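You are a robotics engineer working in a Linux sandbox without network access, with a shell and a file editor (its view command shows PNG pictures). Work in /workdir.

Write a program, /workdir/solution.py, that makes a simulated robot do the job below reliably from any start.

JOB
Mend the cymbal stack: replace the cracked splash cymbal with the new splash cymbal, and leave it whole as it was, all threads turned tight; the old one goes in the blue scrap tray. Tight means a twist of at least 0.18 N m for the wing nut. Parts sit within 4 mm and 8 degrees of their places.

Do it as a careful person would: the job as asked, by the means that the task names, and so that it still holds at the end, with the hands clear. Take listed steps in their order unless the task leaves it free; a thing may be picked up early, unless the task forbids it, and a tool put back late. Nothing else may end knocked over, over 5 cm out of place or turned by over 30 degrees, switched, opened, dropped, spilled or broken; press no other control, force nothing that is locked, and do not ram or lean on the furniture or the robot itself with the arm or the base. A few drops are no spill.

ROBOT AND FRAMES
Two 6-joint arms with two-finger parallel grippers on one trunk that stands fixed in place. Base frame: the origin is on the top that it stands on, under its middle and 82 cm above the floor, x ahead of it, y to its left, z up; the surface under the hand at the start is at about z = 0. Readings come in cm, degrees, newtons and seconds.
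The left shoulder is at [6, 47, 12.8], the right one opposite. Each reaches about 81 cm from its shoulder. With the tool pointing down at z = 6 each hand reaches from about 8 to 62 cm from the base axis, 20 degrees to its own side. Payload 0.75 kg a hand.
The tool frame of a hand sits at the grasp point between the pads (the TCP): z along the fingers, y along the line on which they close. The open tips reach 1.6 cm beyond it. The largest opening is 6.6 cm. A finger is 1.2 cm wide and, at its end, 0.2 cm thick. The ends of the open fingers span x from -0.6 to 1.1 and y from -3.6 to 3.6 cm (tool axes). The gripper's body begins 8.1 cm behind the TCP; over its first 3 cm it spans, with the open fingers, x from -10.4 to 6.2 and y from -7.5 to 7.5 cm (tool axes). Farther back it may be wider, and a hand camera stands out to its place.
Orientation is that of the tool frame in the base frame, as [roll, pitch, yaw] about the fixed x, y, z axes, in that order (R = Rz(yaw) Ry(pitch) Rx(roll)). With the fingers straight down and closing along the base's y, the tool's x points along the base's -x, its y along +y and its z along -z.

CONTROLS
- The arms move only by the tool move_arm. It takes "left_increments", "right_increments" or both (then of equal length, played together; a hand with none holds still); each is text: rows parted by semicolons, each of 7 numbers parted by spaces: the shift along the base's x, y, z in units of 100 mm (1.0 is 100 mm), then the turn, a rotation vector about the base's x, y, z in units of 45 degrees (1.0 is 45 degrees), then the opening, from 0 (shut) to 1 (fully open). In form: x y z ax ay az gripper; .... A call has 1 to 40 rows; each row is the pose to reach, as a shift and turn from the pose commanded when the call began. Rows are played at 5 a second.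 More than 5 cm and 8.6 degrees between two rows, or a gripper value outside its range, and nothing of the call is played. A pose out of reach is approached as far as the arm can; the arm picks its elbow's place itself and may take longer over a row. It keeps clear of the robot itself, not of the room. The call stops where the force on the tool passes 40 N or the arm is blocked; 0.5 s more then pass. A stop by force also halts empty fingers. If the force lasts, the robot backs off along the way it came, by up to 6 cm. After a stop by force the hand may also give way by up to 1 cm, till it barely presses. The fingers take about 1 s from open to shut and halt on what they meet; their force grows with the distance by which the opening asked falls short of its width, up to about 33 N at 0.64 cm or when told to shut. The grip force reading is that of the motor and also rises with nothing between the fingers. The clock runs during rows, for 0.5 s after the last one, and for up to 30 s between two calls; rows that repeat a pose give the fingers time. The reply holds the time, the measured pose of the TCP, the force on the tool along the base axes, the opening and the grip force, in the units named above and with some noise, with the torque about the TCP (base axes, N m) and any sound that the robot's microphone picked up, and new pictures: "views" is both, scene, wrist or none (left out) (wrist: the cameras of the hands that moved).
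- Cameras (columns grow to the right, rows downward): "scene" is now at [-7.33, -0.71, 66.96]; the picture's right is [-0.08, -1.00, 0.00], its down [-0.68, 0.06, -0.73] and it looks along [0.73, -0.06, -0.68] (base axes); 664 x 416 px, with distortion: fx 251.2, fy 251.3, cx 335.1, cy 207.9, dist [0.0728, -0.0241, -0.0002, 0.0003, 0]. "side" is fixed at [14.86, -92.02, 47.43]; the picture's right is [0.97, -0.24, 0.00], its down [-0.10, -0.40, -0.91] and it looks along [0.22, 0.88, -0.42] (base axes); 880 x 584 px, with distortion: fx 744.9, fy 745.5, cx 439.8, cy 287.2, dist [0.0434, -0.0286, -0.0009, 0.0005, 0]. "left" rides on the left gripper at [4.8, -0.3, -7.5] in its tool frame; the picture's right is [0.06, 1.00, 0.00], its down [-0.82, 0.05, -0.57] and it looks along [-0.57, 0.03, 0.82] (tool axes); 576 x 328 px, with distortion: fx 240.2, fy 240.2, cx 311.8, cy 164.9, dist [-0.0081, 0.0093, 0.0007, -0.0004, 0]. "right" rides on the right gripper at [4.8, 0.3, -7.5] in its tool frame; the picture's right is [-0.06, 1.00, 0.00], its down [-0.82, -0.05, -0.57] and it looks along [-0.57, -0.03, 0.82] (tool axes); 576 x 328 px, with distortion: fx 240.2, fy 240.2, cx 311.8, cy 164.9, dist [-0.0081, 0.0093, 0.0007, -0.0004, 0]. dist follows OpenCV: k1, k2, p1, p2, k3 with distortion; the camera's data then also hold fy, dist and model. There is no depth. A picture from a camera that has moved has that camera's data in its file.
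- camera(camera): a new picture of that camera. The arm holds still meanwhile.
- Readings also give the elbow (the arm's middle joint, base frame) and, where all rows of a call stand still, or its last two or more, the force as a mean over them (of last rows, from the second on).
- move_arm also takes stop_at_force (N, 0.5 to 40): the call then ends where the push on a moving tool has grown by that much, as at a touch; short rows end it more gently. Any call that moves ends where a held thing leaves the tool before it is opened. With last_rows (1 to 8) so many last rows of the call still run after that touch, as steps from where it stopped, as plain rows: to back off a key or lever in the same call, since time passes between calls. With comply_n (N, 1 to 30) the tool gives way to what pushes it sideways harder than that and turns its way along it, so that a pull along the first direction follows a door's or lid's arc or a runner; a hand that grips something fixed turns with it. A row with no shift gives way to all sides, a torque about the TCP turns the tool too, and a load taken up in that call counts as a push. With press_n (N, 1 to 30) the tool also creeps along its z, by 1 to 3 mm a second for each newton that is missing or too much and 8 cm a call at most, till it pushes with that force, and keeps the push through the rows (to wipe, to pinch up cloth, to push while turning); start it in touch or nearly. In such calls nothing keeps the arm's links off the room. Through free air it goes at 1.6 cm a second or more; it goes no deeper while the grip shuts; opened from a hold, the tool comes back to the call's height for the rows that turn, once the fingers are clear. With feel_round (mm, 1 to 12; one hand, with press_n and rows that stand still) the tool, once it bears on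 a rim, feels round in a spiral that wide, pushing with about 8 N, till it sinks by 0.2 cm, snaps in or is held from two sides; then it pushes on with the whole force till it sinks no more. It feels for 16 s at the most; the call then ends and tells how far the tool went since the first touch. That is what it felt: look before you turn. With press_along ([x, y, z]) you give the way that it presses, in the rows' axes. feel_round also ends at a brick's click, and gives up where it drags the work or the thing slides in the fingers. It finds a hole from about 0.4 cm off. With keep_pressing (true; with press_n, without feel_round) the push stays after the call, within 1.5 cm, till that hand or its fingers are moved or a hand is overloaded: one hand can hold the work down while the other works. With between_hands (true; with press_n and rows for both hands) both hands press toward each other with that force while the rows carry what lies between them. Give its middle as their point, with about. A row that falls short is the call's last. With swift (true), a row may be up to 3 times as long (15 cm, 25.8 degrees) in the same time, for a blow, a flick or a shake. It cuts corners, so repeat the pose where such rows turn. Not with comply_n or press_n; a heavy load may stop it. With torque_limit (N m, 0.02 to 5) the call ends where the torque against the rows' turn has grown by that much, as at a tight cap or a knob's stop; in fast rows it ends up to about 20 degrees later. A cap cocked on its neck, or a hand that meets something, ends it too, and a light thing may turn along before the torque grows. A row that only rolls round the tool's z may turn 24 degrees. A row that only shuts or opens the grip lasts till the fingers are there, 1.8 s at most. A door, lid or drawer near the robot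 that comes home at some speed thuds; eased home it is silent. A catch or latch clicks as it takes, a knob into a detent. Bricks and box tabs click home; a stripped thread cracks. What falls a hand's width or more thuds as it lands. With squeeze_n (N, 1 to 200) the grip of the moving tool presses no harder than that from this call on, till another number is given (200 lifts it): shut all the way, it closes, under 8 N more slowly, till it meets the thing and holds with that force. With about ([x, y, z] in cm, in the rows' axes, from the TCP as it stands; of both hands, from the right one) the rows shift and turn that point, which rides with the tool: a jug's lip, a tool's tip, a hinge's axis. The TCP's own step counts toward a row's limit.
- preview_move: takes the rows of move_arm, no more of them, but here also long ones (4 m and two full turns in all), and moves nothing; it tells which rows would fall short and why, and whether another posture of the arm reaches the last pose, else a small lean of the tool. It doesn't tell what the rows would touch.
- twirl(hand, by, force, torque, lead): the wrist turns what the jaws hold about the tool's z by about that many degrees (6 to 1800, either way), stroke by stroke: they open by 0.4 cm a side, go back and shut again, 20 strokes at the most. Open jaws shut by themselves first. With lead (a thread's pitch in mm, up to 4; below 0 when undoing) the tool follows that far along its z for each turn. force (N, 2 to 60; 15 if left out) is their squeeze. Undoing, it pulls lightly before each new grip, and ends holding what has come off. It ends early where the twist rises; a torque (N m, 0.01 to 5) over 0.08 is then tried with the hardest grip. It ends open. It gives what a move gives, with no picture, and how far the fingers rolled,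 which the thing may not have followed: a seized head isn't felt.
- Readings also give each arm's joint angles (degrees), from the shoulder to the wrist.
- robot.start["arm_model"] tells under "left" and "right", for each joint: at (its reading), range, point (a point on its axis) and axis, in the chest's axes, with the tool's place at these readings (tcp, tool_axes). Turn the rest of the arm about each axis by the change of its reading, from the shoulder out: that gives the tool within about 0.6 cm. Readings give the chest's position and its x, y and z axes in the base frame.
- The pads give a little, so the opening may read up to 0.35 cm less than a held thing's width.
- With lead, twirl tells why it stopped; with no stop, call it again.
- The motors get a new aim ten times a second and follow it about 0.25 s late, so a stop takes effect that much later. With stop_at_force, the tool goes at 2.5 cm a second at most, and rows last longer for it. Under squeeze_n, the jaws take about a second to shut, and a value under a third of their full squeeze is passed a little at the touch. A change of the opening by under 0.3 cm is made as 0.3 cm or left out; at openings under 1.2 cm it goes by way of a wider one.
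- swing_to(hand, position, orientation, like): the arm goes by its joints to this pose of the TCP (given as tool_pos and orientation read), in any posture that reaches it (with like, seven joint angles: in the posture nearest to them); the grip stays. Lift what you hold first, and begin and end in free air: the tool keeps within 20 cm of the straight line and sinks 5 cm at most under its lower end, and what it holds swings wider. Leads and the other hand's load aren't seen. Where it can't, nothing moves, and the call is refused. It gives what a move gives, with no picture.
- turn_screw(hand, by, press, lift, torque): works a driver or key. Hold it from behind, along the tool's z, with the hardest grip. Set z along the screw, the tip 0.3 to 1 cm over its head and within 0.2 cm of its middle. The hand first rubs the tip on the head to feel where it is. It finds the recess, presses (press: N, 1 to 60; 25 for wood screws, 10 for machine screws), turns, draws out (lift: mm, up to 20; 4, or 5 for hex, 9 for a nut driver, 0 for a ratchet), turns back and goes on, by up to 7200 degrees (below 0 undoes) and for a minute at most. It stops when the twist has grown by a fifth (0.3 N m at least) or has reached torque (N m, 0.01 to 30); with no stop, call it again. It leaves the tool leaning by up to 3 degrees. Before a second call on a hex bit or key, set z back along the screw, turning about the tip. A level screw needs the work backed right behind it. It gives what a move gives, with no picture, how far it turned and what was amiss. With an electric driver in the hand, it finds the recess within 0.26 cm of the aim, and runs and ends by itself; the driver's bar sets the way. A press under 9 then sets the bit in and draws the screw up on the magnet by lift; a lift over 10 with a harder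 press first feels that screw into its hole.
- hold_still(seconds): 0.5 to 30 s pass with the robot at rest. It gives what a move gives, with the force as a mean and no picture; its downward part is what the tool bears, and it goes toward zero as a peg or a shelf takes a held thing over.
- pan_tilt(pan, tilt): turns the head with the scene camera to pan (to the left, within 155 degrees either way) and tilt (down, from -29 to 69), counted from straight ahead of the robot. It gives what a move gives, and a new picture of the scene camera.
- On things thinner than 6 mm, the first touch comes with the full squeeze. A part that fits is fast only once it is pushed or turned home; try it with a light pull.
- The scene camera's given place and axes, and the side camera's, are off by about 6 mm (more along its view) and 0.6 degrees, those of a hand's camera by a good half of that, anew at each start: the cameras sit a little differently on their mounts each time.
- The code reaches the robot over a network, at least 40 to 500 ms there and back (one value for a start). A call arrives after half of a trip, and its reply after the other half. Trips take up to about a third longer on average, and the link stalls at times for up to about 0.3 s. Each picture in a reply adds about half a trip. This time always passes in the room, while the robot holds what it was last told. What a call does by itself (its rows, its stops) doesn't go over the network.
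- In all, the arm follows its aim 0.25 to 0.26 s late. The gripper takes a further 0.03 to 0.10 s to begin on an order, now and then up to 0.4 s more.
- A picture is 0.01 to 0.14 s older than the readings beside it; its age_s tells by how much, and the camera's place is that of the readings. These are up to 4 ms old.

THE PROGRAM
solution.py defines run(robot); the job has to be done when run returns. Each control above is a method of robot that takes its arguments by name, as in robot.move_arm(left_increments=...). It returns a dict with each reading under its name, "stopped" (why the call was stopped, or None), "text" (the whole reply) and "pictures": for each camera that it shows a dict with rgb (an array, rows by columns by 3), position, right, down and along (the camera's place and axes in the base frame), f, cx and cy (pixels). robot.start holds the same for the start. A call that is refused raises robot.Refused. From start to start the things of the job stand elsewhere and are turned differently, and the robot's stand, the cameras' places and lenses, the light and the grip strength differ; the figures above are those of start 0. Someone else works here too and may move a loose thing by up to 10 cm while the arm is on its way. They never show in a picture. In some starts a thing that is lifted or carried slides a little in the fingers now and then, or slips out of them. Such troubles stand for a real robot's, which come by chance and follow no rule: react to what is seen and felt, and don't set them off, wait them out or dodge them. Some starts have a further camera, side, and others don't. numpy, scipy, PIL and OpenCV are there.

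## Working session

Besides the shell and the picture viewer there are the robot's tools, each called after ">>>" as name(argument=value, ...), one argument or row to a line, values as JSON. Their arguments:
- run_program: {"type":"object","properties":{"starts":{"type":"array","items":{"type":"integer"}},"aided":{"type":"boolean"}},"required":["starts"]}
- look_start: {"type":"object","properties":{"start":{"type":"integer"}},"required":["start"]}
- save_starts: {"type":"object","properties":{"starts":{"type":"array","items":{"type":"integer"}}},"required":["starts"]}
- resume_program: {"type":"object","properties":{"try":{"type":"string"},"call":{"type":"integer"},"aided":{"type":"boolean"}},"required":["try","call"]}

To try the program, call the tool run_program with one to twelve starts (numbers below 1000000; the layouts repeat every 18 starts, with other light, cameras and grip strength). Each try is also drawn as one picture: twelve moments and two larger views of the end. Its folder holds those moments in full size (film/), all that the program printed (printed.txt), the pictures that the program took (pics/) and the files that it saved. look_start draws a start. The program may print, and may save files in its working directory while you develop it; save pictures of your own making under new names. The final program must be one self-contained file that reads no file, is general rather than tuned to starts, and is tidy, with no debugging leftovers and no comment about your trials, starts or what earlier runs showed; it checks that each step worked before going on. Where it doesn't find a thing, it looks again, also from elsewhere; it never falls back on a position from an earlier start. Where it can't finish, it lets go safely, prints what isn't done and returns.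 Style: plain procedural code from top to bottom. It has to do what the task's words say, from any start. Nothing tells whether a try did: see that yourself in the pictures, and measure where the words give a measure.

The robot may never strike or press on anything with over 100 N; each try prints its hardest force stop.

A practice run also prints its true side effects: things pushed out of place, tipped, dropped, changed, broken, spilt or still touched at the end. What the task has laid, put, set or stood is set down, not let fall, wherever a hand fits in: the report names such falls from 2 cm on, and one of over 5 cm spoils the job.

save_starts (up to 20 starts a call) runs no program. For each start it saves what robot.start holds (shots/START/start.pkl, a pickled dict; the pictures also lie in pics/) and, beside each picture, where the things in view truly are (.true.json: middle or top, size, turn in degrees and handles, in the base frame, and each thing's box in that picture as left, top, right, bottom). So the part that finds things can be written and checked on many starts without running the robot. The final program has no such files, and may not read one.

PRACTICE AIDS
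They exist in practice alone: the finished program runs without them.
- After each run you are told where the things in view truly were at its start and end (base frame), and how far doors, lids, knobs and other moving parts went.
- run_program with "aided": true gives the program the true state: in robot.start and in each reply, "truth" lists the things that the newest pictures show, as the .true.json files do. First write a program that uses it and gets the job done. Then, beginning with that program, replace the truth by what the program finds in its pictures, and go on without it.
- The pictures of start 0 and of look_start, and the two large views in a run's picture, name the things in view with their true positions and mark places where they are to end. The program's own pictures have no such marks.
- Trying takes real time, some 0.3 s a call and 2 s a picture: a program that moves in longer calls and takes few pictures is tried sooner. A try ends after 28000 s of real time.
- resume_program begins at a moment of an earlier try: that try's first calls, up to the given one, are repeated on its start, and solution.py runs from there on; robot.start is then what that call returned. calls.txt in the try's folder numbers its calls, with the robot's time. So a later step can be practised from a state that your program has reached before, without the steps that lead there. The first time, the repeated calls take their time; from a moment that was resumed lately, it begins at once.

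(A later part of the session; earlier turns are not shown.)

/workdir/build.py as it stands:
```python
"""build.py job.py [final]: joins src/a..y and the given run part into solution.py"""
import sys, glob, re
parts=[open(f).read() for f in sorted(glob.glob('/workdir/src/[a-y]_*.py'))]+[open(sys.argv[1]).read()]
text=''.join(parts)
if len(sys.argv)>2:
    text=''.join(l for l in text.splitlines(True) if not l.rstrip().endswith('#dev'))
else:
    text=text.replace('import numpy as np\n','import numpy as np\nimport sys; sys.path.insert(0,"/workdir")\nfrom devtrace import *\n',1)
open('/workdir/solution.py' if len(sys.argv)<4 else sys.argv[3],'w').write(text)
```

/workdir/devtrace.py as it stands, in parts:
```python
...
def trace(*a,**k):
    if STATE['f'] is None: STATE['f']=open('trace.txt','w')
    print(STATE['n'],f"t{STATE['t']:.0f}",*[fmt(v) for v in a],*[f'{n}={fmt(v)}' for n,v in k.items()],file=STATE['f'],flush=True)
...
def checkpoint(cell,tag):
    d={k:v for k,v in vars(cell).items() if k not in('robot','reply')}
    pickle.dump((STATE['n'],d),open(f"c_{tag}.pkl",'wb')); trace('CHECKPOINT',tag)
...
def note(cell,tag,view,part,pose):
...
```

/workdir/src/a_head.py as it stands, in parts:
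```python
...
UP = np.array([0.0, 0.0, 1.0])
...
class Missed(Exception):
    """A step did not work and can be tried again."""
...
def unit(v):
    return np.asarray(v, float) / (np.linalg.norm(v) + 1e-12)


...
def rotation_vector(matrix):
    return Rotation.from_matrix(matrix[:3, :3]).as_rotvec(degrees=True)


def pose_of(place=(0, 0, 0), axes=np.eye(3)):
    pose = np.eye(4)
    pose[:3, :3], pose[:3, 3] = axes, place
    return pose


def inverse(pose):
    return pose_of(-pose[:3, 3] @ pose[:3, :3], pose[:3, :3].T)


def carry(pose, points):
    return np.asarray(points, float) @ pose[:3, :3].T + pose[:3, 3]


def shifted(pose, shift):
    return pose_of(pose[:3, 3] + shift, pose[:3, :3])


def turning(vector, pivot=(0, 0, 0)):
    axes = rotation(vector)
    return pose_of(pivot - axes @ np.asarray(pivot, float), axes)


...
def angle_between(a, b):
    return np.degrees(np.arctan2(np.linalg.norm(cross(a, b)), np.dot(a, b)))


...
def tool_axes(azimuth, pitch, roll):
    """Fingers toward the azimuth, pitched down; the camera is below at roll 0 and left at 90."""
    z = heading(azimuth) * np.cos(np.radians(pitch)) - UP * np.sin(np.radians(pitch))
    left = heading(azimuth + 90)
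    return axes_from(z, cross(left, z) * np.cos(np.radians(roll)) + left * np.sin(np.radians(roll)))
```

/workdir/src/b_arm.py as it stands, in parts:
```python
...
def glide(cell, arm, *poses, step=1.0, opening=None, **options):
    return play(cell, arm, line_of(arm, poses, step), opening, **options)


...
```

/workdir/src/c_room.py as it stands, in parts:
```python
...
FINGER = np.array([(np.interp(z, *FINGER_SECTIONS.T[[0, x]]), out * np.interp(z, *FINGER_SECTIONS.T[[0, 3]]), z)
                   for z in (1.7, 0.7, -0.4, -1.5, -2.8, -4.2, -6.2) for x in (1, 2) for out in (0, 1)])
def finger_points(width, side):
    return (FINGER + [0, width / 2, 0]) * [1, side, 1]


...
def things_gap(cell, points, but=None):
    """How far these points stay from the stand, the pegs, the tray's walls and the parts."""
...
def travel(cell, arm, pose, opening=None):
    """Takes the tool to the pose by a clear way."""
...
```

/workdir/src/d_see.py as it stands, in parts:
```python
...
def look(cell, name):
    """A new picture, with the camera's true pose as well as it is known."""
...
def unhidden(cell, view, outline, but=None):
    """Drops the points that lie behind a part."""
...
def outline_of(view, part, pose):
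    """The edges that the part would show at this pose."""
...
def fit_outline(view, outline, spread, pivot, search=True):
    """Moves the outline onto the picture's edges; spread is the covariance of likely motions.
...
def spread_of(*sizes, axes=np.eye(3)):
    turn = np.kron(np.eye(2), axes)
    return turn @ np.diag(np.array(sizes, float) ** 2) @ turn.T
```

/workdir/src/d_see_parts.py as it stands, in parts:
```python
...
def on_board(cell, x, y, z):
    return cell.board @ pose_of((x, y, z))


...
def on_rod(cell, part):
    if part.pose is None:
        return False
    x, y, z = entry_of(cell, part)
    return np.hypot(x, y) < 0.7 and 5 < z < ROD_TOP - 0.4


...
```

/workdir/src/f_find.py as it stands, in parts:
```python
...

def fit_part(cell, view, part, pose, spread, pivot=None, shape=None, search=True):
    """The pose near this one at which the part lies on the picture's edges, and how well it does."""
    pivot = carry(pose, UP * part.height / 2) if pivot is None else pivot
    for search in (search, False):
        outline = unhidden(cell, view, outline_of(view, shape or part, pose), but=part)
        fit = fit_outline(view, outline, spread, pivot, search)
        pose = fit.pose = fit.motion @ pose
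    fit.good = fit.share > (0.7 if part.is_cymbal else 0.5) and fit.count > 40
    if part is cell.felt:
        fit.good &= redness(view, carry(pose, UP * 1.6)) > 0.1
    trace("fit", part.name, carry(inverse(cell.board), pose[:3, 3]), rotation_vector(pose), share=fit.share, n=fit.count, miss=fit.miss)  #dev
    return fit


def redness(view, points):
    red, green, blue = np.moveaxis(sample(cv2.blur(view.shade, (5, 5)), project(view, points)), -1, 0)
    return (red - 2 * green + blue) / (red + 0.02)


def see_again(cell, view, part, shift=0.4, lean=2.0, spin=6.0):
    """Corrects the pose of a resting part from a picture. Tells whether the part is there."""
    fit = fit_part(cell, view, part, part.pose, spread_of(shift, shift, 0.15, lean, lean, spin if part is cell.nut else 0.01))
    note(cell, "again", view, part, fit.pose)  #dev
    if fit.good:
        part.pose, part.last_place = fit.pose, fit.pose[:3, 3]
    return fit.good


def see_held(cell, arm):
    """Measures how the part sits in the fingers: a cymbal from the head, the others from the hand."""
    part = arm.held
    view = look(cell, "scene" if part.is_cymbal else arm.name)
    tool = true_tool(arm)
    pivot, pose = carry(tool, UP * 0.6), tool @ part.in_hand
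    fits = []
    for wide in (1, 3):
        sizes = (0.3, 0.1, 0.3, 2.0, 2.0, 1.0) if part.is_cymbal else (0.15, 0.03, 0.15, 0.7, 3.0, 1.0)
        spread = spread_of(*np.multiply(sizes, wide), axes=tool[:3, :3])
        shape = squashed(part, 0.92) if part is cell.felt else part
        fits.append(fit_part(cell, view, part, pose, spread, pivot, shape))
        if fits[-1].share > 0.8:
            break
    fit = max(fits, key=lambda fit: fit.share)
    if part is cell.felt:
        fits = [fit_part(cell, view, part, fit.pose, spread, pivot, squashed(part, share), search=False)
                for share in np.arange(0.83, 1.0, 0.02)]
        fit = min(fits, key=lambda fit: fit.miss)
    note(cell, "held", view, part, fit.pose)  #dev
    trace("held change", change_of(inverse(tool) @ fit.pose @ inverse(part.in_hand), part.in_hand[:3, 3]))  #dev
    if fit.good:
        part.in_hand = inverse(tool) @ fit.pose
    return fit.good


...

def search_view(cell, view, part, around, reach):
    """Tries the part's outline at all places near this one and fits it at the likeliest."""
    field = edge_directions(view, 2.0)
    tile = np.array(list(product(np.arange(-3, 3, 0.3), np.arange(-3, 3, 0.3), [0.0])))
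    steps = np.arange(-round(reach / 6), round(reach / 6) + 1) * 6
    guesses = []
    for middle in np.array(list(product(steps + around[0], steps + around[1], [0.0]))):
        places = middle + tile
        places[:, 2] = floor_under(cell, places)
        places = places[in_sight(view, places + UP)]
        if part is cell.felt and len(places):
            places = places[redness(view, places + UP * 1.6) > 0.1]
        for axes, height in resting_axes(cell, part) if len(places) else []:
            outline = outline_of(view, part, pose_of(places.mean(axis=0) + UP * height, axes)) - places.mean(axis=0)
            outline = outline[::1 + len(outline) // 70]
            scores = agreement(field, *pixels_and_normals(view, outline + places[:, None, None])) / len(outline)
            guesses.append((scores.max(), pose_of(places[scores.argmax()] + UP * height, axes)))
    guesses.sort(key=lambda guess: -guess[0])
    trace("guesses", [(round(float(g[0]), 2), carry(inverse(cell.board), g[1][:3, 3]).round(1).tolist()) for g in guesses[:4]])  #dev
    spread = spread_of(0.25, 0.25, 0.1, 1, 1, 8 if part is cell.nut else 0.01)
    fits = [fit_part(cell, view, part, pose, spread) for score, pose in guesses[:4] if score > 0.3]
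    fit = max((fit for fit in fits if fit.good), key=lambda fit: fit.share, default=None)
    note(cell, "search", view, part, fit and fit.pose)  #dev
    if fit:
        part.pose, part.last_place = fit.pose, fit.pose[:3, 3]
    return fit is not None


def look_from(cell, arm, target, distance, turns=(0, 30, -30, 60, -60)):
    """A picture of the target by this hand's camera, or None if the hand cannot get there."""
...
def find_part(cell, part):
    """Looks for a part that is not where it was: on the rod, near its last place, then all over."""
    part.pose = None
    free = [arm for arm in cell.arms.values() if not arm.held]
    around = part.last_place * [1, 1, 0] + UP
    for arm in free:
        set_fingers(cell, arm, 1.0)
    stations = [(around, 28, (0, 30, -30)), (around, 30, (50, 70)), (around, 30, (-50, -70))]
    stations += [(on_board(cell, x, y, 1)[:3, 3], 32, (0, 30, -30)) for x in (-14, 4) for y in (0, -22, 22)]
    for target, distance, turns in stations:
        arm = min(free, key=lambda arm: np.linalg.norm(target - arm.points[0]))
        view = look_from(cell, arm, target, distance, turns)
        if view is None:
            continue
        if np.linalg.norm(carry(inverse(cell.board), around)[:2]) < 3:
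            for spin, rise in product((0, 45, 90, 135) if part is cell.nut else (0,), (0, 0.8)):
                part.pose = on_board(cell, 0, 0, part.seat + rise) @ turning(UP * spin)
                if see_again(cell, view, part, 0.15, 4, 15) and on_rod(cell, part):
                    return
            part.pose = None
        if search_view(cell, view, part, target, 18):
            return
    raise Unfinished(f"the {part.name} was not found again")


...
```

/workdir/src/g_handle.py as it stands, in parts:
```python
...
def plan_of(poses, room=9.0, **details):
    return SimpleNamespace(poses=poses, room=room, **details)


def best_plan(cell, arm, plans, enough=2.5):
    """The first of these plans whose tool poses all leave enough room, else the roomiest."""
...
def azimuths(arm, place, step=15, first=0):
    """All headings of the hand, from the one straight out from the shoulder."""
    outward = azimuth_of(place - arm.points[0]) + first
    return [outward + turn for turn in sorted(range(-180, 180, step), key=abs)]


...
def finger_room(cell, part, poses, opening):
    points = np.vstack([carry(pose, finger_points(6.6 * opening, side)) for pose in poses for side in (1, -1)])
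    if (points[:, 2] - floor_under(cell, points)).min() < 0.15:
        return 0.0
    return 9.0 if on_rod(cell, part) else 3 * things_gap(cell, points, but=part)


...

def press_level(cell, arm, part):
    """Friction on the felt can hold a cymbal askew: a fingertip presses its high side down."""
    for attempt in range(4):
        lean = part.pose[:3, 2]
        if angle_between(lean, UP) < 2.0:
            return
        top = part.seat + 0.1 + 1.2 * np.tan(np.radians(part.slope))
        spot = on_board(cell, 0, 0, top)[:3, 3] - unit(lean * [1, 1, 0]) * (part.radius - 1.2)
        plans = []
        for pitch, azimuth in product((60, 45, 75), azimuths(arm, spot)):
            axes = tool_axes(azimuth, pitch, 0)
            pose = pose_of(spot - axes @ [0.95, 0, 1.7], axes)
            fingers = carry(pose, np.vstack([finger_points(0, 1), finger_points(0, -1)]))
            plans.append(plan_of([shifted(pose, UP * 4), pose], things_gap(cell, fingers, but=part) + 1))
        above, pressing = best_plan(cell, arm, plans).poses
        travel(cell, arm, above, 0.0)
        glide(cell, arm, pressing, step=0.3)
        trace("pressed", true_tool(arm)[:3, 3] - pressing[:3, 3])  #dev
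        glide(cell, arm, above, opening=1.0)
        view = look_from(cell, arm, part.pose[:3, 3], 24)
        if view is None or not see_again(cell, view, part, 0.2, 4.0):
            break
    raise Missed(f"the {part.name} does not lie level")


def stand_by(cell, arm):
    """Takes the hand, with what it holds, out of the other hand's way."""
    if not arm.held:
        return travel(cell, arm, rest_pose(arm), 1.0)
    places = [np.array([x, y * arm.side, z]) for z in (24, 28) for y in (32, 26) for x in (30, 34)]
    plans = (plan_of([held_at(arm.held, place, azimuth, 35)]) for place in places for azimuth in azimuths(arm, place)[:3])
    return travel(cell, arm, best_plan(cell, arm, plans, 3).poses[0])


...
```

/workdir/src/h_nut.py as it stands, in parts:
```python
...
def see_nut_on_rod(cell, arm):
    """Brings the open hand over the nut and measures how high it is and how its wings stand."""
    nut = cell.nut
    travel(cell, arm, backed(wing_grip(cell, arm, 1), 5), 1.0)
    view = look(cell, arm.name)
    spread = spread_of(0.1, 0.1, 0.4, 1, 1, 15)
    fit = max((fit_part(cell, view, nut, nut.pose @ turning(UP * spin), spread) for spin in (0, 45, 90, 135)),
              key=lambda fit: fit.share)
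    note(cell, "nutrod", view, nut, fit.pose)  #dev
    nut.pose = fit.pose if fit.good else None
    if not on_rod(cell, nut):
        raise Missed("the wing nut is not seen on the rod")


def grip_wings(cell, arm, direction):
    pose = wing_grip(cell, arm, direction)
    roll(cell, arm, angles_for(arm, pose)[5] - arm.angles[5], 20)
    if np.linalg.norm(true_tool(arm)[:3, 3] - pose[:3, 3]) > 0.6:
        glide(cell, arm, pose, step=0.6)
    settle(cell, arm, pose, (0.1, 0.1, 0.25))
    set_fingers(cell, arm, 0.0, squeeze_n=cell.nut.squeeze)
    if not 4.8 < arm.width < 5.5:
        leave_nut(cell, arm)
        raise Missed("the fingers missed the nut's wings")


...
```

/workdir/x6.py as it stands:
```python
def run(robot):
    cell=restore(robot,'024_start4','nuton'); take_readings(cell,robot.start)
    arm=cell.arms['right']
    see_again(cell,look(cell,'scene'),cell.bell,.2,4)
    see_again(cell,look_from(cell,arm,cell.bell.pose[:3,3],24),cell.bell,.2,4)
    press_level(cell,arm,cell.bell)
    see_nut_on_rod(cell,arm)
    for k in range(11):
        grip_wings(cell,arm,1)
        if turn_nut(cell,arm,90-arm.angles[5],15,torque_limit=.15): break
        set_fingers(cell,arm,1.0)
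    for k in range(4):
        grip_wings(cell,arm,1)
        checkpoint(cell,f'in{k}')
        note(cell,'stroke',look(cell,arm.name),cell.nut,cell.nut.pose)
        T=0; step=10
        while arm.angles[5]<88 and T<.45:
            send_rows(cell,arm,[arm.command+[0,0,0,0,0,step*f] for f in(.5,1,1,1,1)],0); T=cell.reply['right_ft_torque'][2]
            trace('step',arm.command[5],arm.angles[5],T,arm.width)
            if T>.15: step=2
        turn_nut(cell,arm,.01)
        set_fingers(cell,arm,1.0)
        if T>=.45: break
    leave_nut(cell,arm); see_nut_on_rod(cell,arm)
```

View /workdir/v/m.png

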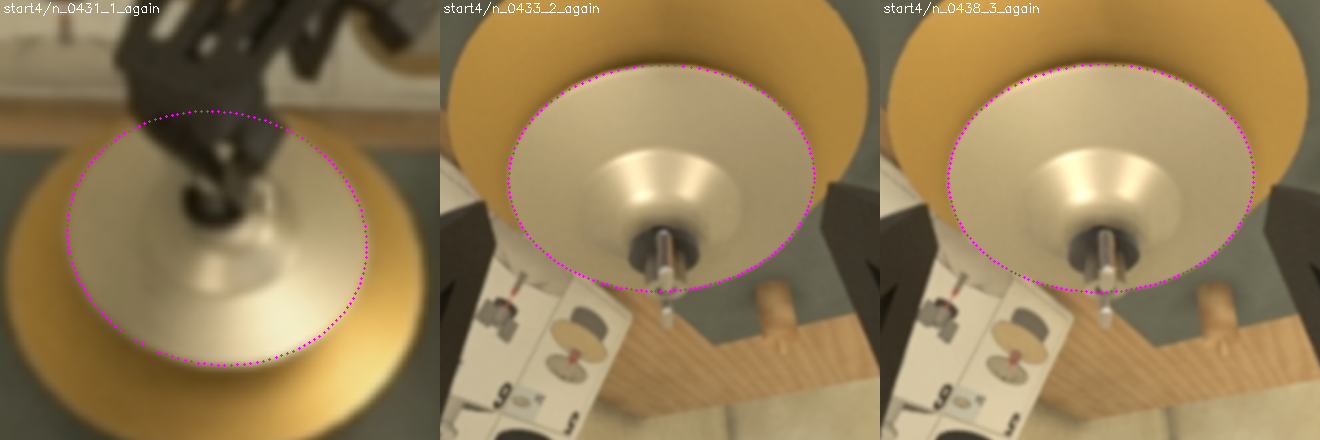

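```bash
cd /workdir; python3 - <<'E'
s=open('src/g_handle.py').read()
a=s.index('def press_level'); b=s.index('def stand_by')
s=s[:a]+'''def nudge_level(cell, arm, part):
    """A cymbal lies askew while its hole hangs on the rod's sleeve: a push at its low side frees it."""
    for attempt in range(4):
        lean = part.pose[:3, 2]
        if angle_between(lean, UP) < 2.0:
            return
        low = unit(lean * [1, 1, 0])
        rim = on_board(cell, 0, 0, part.pose[2, 3] - part.radius * (lean @ low))[:3, 3] + low * part.radius
        plans = []
        for pitch, azimuth in product((70, 55, 85), azimuths(arm, rim)):
            axes = tool_axes(azimuth, pitch, 0)
            fingers = np.vstack([finger_points(0, 1), finger_points(0, -1)]) @ axes.T
            fingers -= UP * (fingers[:, 2].min() + 0.6)
            pose = pose_of(rim + fingers[0] - axes @ FINGER[0] - low * (fingers[fingers[:, 2] < 0.4] @ low).min(), axes)
            poses = [shifted(pose, low + UP * 4), shifted(pose, low), shifted(pose, -low * (0.25 + 0.1 * attempt))]
            plans.append(plan_of(poses, finger_room(cell, part, poses, 0.0)))
        above, beside, pushing = best_plan(cell, arm, plans).poses
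        travel(cell, arm, above, 0.0)
        glide(cell, arm, beside, step=0.6)
        glide(cell, arm, pushing, pushing, beside, step=0.15)
        glide(cell, arm, above)
        if not see_again(cell, look(cell, "scene"), part, 0.2, 4.0):
            break
    raise Missed(f"the {part.name} does not lie level")


'''+s[b:]
s=s.replace("    return 9.0 if on_rod(cell, part) else 3 * things_gap(cell, points, but=part)","    return 9.0 if on_rod(cell, part) and not part.is_cymbal else 3 * things_gap(cell, points, but=part)")
open('src/g_handle.py','w').write(s)
s=open('x6.py').read()
s=s.replace("    see_again(cell,look_from(cell,arm,cell.bell.pose[:3,3],24),cell.bell,.2,4)\n    press_level","    nudge_level").replace("    see_nut_on_rod(cell,arm)\n    for k in range(11)","    checkpoint(cell,'level'); see_nut_on_rod(cell,arm)\n    for k in range(11)")
open('x6.py','w').write(s)
E
python3 build.py x6.py
```

```text
(no output)
```

>>> resume_program(
  try="runs/024_start4",
  call=430,
  aided=true,
)

```text
start 4: the program crashed; ended at 942 s after 21 calls; force stops 0; side effects: none; picture: runs/026_start4/film.png
truly, at the start (base frame, cm): new splash cymbal middle [29.3, 26.0, 5.4], turned -90.0 degrees; bell cymbal middle [28.3, 0.0, 10.0], turned -90.0 degrees; wing nut middle [28.3, 0.0, 12.4], turned -90.0 degrees; cracked splash cymbal middle [28.3, 0.0, 7.2], turned -90.0 degrees; scrap top [25.8, -25.0, 1.2], turned -90.0 degrees; cymbal stand middle [28.3, 0.0, 6.9], turned -90.0 degrees; cymbal leaflet middle [52.8, 3.2, 13.3], turned -92.0 degrees; cymbal board middle [25.8, -0.5, 3.8], turned -90.0 degrees; blue scrap tray middle [25.8, -25.0, 2.2], turned -90.0 degrees
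truly, at the end (base frame, cm): new splash cymbal middle [28.4, 0.1, 7.2], turned -49.0 degrees; bell cymbal middle [28.4, 0.0, 10.0], turned -100.0 degrees; wing nut middle [28.3, 0.0, 13.1], turned 64.0 degrees; cracked splash cymbal middle [25.2, -23.5, 2.4], turned -69.0 degrees; scrap top [25.8, -24.8, 1.2], turned -90.0 degrees; cymbal stand middle [28.3, 0.0, 6.9], turned -90.0 degrees; cymbal board middle [25.8, -0.5, 3.8], turned -90.0 degrees; blue scrap tray middle [25.8, -24.8, 2.2], turned -90.0 degrees; cymbal leaflet middle [52.8, 3.2, 13.3], turned -92.0 degrees
Traceback (most recent call last):
  File "solution.py", line 1563, in run
    nudge_level(cell,arm,cell.bell)
    ~~~~~~~~~~~^^^^^^^^^^^^^^^^^^^^
  File "solution.py", line 1392, in nudge_level
    raise Missed(f"the {part.name} does not lie level")
<run_path>.Missed: the bell cymbal does not lie level
```

```bash
cd /workdir; cat runs/026_start4/trace.txt | grep -v CHECKP | cut -c1-200
```

```text
431 t892 fit bell cymbal [ 0.13 -0.07  9.15] [ 5.68 -0.67  0.14] share=1.00 n=118 miss=0.06
431 t892 NOTE again bell cymbal true [ 0.  -0.1 10.2] tilt 6 yaw -100.00 err [ 0.12 -0.06 -0.11]
431 t892 plan right {'room': np.float64(3.286246867593481)}
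436 t909 fit bell cymbal [ 0.11 -0.08  9.14] [ 5.93 -0.98  0.15] share=0.97 n=142 miss=0.15
436 t909 NOTE again bell cymbal true [ 0.  -0.1 10.2] tilt 6 yaw -100.00 err [ 0.1  -0.08 -0.12]
436 t909 plan right {'room': np.float64(3.1016758089821153)}
441 t920 fit bell cymbal [ 0.12 -0.08  9.13] [ 5.98 -0.97  0.15] share=0.97 n=144 miss=0.15
441 t920 NOTE again bell cymbal true [ 0.  -0.1 10.2] tilt 6 yaw -100.00 err [ 0.11 -0.07 -0.13]
441 t920 plan right {'room': np.float64(2.9698372889503255)}
446 t930 fit bell cymbal [ 0.3  -0.06  9.15] [ 1.66 -6.07  0.48] share=0.78 n=111 miss=0.42
446 t930 NOTE again bell cymbal true [ 0.  -0.1 10. ] tilt 0 yaw -100.00 err [0.2  0.01 0.09]
446 t930 plan right {'room': np.float64(2.6027960067004257)}
451 t942 fit bell cymbal [ 0.2  -0.02  9.14] [-0.31 -1.    0.53] share=1.00 n=46 miss=0.06
451 t942 NOTE again bell cymbal true [ 0.1  0.  10. ] tilt 0 yaw -100.00 err [ 0.08 -0.01  0.08]
```

```bash
cd /workdir; python3 - <<'E'
s=open('src/f_find.py').read()
a=s.index('def fit_part'); b=s.index('def redness')
s=s[:a]+'''def fit_part(cell, view, part, guesses, spread, pivot=None, shape=None, search=True):
    """The pose near one of these at which the part lies on the picture's edges, and how well it does."""
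    fits = []
    for searching, pose in product((False, True) if search else (False,), guesses):
        middle = carry(pose, UP * part.height / 2) if pivot is None else pivot
        for stage in (searching, False):
            outline = unhidden(cell, view, outline_of(view, shape or part, pose), but=part)
            fit = fit_outline(view, outline, spread, middle, stage)
            pose = fit.pose = fit.motion @ pose
        fit.good = fit.share > (0.7 if part.is_cymbal else 0.5) and fit.count > 40
        fit.good &= part is not cell.felt or redness(view, carry(pose, UP * 1.6)) > 0.1
        fits.append(fit)
        if fit.good and fit.share > 0.93:
            break
    fit = max(fits, key=lambda fit: (fit.good, fit.share))
    trace("fit", part.name, carry(inverse(cell.board), fit.pose[:3, 3]), rotation_vector(fit.pose), share=fit.share, n=fit.count, miss=fit.miss)  #dev
    return fit


'''+s[b:]
s=s.replace('''def see_again(cell, view, part, shift=0.4, lean=2.0, spin=6.0):
    """Corrects the pose of a resting part from a picture. Tells whether the part is there."""
    fit = fit_part(cell, view, part, part.pose, spread_of(shift, shift, 0.15, lean, lean, spin if part is cell.nut else 0.01))
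''','''def see_again(cell, view, part, shift=0.4, lean=2.0, guesses=None):
    """Corrects the pose of a resting part from a picture. Tells whether the part is there."""
    spread = spread_of(shift, shift, 0.2, lean, lean, 10 if part is cell.nut else 0.01)
    fit = fit_part(cell, view, part, guesses or [part.pose], spread)
''')
s=s.replace("fit_part(cell, view, part, pose, spread, pivot, shape))","fit_part(cell, view, part, [pose], spread, pivot, shape))")
s=s.replace("fit_part(cell, view, part, fit.pose, spread, pivot, squashed","fit_part(cell, view, part, [fit.pose], spread, pivot, squashed")
s=s.replace('''    fits = [fit_part(cell, view, part, pose, spread) for score, pose in guesses[:4] if score > 0.3]
    fit = max((fit for fit in fits if fit.good), key=lambda fit: fit.share, default=None)
    note(cell, "search", view, part, fit and fit.pose)  #dev
    if fit:
        part.pose, part.last_place = fit.pose, fit.pose[:3, 3]
    return fit is not None
''','''    return bool(guesses) and see_again(cell, view, part, 0.25, 1.0, [pose for score, pose in guesses[:4]])
''').replace("    spread = spread_of(0.25, 0.25, 0.1, 1, 1, 8 if part is cell.nut else 0.01)\n","")
a=s.index("            for spin, rise in product"); b=s.index("        if search_view(")
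s=s[:a]+'''            if see_again(cell, view, part, 0.15, 4, poses_on_rod(cell, part)) and on_rod(cell, part):
                return
            part.pose = None
'''+s[b:]
s=s.replace('''def search_view(''','''def poses_on_rod(cell, part):
    spins = range(0, 180, 30) if part is cell.nut else [0]
    return [on_board(cell, 0, 0, part.seat + rise) @ turning(UP * spin) for spin in spins for rise in (0, 0.7)]


def search_view(''')
open('src/f_find.py','w').write(s)
s=open('src/h_nut.py').read()
a=s.index("    view = look(cell, arm.name)"); b=s.index("def grip_wings")
s=s[:a]+'''    if not see_again(cell, look(cell, arm.name), nut, 0.1, 1.0, [nut.pose] + poses_on_rod(cell, nut)):
        nut.pose = None
    if not on_rod(cell, nut):
        raise Missed("the wing nut is not seen on the rod")


'''+s[b:]
open('src/h_nut.py','w').write(s)
s=open('src/g_handle.py').read()
s=s.replace("(0.25 + 0.1 * attempt)","(0.55 + 0.15 * attempt)")
s=s.replace('''    for attempt in range(4):
        lean = part.pose[:3, 2]
        if angle_between(lean, UP) < 2.0:
            return
        low''','''    for attempt in range(5):
        lean = part.pose[:3, 2]
        if angle_between(lean, UP) < 2.5:
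            return
        low''')
s=s.replace('''        glide(cell, arm, above)
        if not see_again(cell, look(cell, "scene"), part, 0.2, 4.0):
''','''        glide(cell, arm, above)
        if not see_again(cell, look(cell, "scene"), part, 0.2, 3.0, [on_board(cell, 0, 0, part.seat), part.pose]):
''')
open('src/g_handle.py','w').write(s)
E
python3 build.py x6.py
```

```text
(no output)
```

>>> resume_program(
  try="runs/024_start4",
  call=430,
  aided=true,
)

```text
start 4: the program ran to its end; ended at 1215 s after 175 calls; force stops 0; side effects: none; picture: runs/027_start4/film.png
truly, at the start (base frame, cm): new splash cymbal middle [29.3, 26.0, 5.4], turned -90.0 degrees; bell cymbal middle [28.3, 0.0, 10.0], turned -90.0 degrees; wing nut middle [28.3, 0.0, 12.4], turned -90.0 degrees; cracked splash cymbal middle [28.3, 0.0, 7.2], turned -90.0 degrees; scrap top [25.8, -25.0, 1.2], turned -90.0 degrees; cymbal stand middle [28.3, 0.0, 6.9], turned -90.0 degrees; cymbal leaflet middle [52.8, 3.2, 13.3], turned -92.0 degrees; cymbal board middle [25.8, -0.5, 3.8], turned -90.0 degrees; blue scrap tray middle [25.8, -25.0, 2.2], turned -90.0 degrees
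truly, at the end (base frame, cm): new splash cymbal middle [28.5, 0.1, 7.2], turned -50.0 degrees; bell cymbal middle [28.5, 0.1, 10.0], turned -103.0 degrees; wing nut middle [28.4, 0.1, 12.3], turned -51.0 degrees; cracked splash cymbal middle [25.2, -23.5, 2.4], turned -69.0 degrees; scrap top [25.8, -24.8, 1.2], turned -90.0 degrees; cymbal stand middle [28.4, 0.1, 6.9], turned -90.0 degrees; cymbal board middle [25.8, -0.5, 3.8], turned -90.0 degrees; cymbal leaflet middle [52.8, 3.2, 13.3], turned -92.0 degrees; blue scrap tray middle [25.8, -24.8, 2.2], turned -90.0 degrees
```

```bash
cd /workdir; cat runs/027_start4/trace.txt | grep -v ' step ' | cut -c1-160; grep ' step ' runs/027_start4/trace.txt | awk '{printf "%s:%s/%s/%s  ", $1,$4,$5,$6} END{print ""}'
```

```text
431 t892 fit bell cymbal [ 0.13 -0.07  9.16] [ 5.67 -0.65  0.14] share=1.00 n=118 miss=0.06
431 t892 NOTE again bell cymbal true [ 0.  -0.1 10.2] tilt 6 yaw -100.00 err [ 0.12 -0.06 -0.1 ]
431 t892 plan right {'room': np.float64(3.119322230208247)}
436 t910 fit bell cymbal [ 0.25 -0.07  9.22] [ 2.22 -5.98  0.44] share=0.79 n=116 miss=0.41
436 t910 NOTE again bell cymbal true [ 0.  -0.1 10. ] tilt 0 yaw -100.00 err [ 0.15 -0.    0.16]
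436 t910 plan right {'room': np.float64(2.7380596673308046)}
441 t922 fit bell cymbal [ 0.08 -0.    9.18] [0.64 0.42 0.14] share=1.00 n=54 miss=0.05
441 t922 NOTE again bell cymbal true [ 0.2  0.1 10. ] tilt 0 yaw -101.00 err [-0.11 -0.11  0.13]
441 t922 CHECKPOINT level
443 t931 fit wing nut [ 0.02 -0.   11.53] [ -0.47  -1.6  -26.23] share=0.75 n=134 miss=0.47
443 t931 NOTE again wing nut true [ 0.   0.  13.1] tilt 0 yaw 64.00 err [-0.02  0.02 -0.2 ]
448 t946 turn 181.80 11.47 [-0.02  0.05 14.15] 5.11 [0.18, -0.17, 0.01] None
453 t957 turn 179.60 11.40 [-0.06  0.02 13.49] 5.11 [-0.12, 0.17, 0.06] None
457 t966 turn 180.20 11.34 [ 0.09 -0.07 13.66] 5.11 [-0.22, 0.02, 0.04] None
463 t978 turn 180.10 11.28 [-0.06  0.   13.72] 5.11 [-0.02, -0.09, 0.05] None
469 t990 turn 179.90 11.22 [-0.06 -0.01 13.34] 5.11 [-0.26, 0.1, 0.08] None
475 t1001 turn 180.20 11.15 [-0.13  0.04 13.32] 5.11 [-0.38, 0.16, 0.09] None
482 t1015 turn 180.80 11.09 [-0.02 -0.02 13.34] 5.11 [0.2, -0.01, 0.0] None
486 t1024 turn 180.50 11.03 [ 0.08 -0.09 13.44] 5.11 [0.25, -0.12, 0.0] None
491 t1034 turn 179.20 10.97 [-0.11  0.02 13.25] 5.11 [-0.32, 0.12, 0.08] None
497 t1046 turn 180.50 10.90 [-0.02 -0.03 13.21] 5.11 [-0.14, -0.01, 0.05] None
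501 t1056 turn 179.90 10.84 [ 0.05 -0.06 13.2 ] 5.11 [-0.1, -0.08, 0.04] None
504 t1062 CHECKPOINT in0
505 t1062 NOTE stroke wing nut true [ 0.   0.  12.5] tilt 0 yaw -118.00 err [-0.   -0.   -0.29]
524 t1092 turn 0.00 10.84 [ 0.04 -0.06 13.16] 5.11 [-0.19, 0.01, 0.04] None
528 t1099 CHECKPOINT in1
529 t1099 NOTE stroke wing nut true [ 0.   0.  12.5] tilt 0 yaw 62.00 err [-0.   -0.   -0.29]
548 t1129 turn 0.00 10.84 [-0.13  0.04 13.08] 5.11 [-0.4, 0.19, 0.12] None
551 t1134 CHECKPOINT in2
552 t1134 NOTE stroke wing nut true [ 0.   0.  12.4] tilt 0 yaw -118.00 err [-0.   -0.   -0.19]
571 t1164 turn 0.00 10.84 [-0.08  0.01 13.1 ] 5.11 [-0.14, 0.07, 0.0] None
574 t1170 CHECKPOINT in3
575 t1170 NOTE stroke wing nut true [ 0.   0.  12.3] tilt 0 yaw 63.00 err [-0.   -0.   -0.09]
600 t1209 turn 0.10 10.84 [-0.05 -0.01 13.05] 5.12 [0.15, 0.11, 0.41] None
605 t1215 fit wing nut [ 0.04  0.02 11.16] [   0.68    0.08 -139.7 ] share=0.73 n=135 miss=0.44
605 t1215 NOTE again wing nut true [ 0.1  0.1 12.3] tilt 0 yaw -51.00 err [-0.07 -0.08  0.23]
506:-80.00/-80.40/0.09  507:-70.00/-70.60/0.09  508:-60.00/-60.50/0.10  509:-50.00/-50.30/0.01  510:-40.00/-40.60/0.08  511:-30.00/-30.60/0.02  512:-20.00/-20.50/0.08  513:-10.00/-10.60/0.01  514:0.00/-0.60/0.01  515:10.00/9.50/0.03  516:20.00/19.50/0.05  517:30.00/29.40/0.07  518:40.00/39.50/0.03  519:50.00/49.70/0.05  520:60.00/59.50/0.04  521:70.00/69.60/0.05  522:80.00/79.50/0.04  523:90.00/89.50/0.08  530:-80.62/-81.00/0.06  531:-70.62/-71.10/0.08  532:-60.62/-61.00/0.04  533:-50.62/-51.00/0.10  534:-40.62/-40.90/0.09  535:-30.62/-31.00/0.07  536:-20.62/-20.90/0.07  537:-10.62/-10.90/0.02  538:-0.62/-0.90/0.08  539:9.38/9.00/0.02  540:19.38/19.10/0.03  541:29.38/29.10/0.06  542:39.38/38.90/0.11  543:49.38/49.00/0.05  544:59.38/59.00/0.04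  545:69.38/69.10/0.04  546:79.38/79.10/0.06  547:89.38/89.20/0.08  553:-80.96/-81.40/0.06  554:-70.96/-71.60/0.06  555:-60.96/-61.40/0.04  556:-50.96/-51.80/0.04  557:-40.96/-41.50/0.07  558:-30.96/-31.50/0.03  559:-20.96/-21.50/0.06  560:-10.96/-11.50/0.04  561:-0.96/-1.60/0.12  562:9.04/8.40/0.05  563:19.04/18.40/0.08  564:29.04/28.50/0.05  565:39.04/38.60/0.06  566:49.04/48.50/0.08  567:59.04/58.60/0.09  568:69.04/68.70/0.04  569:79.04/78.80/0.01  570:89.04/88.60/0.03  576:-81.43/-82.00/0.02  577:-71.43/-72.00/0.04  578:-61.43/-62.00/0.08  579:-51.43/-51.90/0.00  580:-41.43/-41.80/0.10  581:-31.43/-31.90/0.07  582:-21.43/-21.80/0.06  583:-11.43/-11.80/0.11  584:-1.43/-2.70/0.19  585:0.57/0.10/0.08  586:2.57/2.20/0.05  587:4.57/4.00/0.07  588:6.57/5.70/0.16  589:8.57/8.10/0.10  590:10.57/10.00/0.06  591:12.57/12.10/0.09  592:14.57/13.90/0.06  593:16.57/15.90/0.09  594:18.57/18.00/0.11  595:20.57/19.90/0.06  596:22.57/22.00/0.07  597:24.57/23.10/0.21  598:26.57/24.10/0.37  599:28.57/25.80/0.46  
```

```bash
cd /workdir && ls && wc -l src/*.py
```

```text
__pycache__
build.py
dev.py
devtrace.py
empty.py
f1.py
f2.py
f3.py
f4.py
job.py
kin.py
old
ov.py
pics
plot.py
runs
shots
solution.py
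src
start0
tools_montage.py
v
vis.py
x1.py
x2.py
x3.py
x4.py
x5.py
x6.py
xb.py
xs.py
  126 src/a_head.py
  222 src/b_arm.py
  147 src/c_room.py
  257 src/d_see.py
   80 src/d_see_parts.py
  129 src/e_learn.py
  144 src/f_find.py
  371 src/g_handle.py
   79 src/h_nut.py
 1555 total
```

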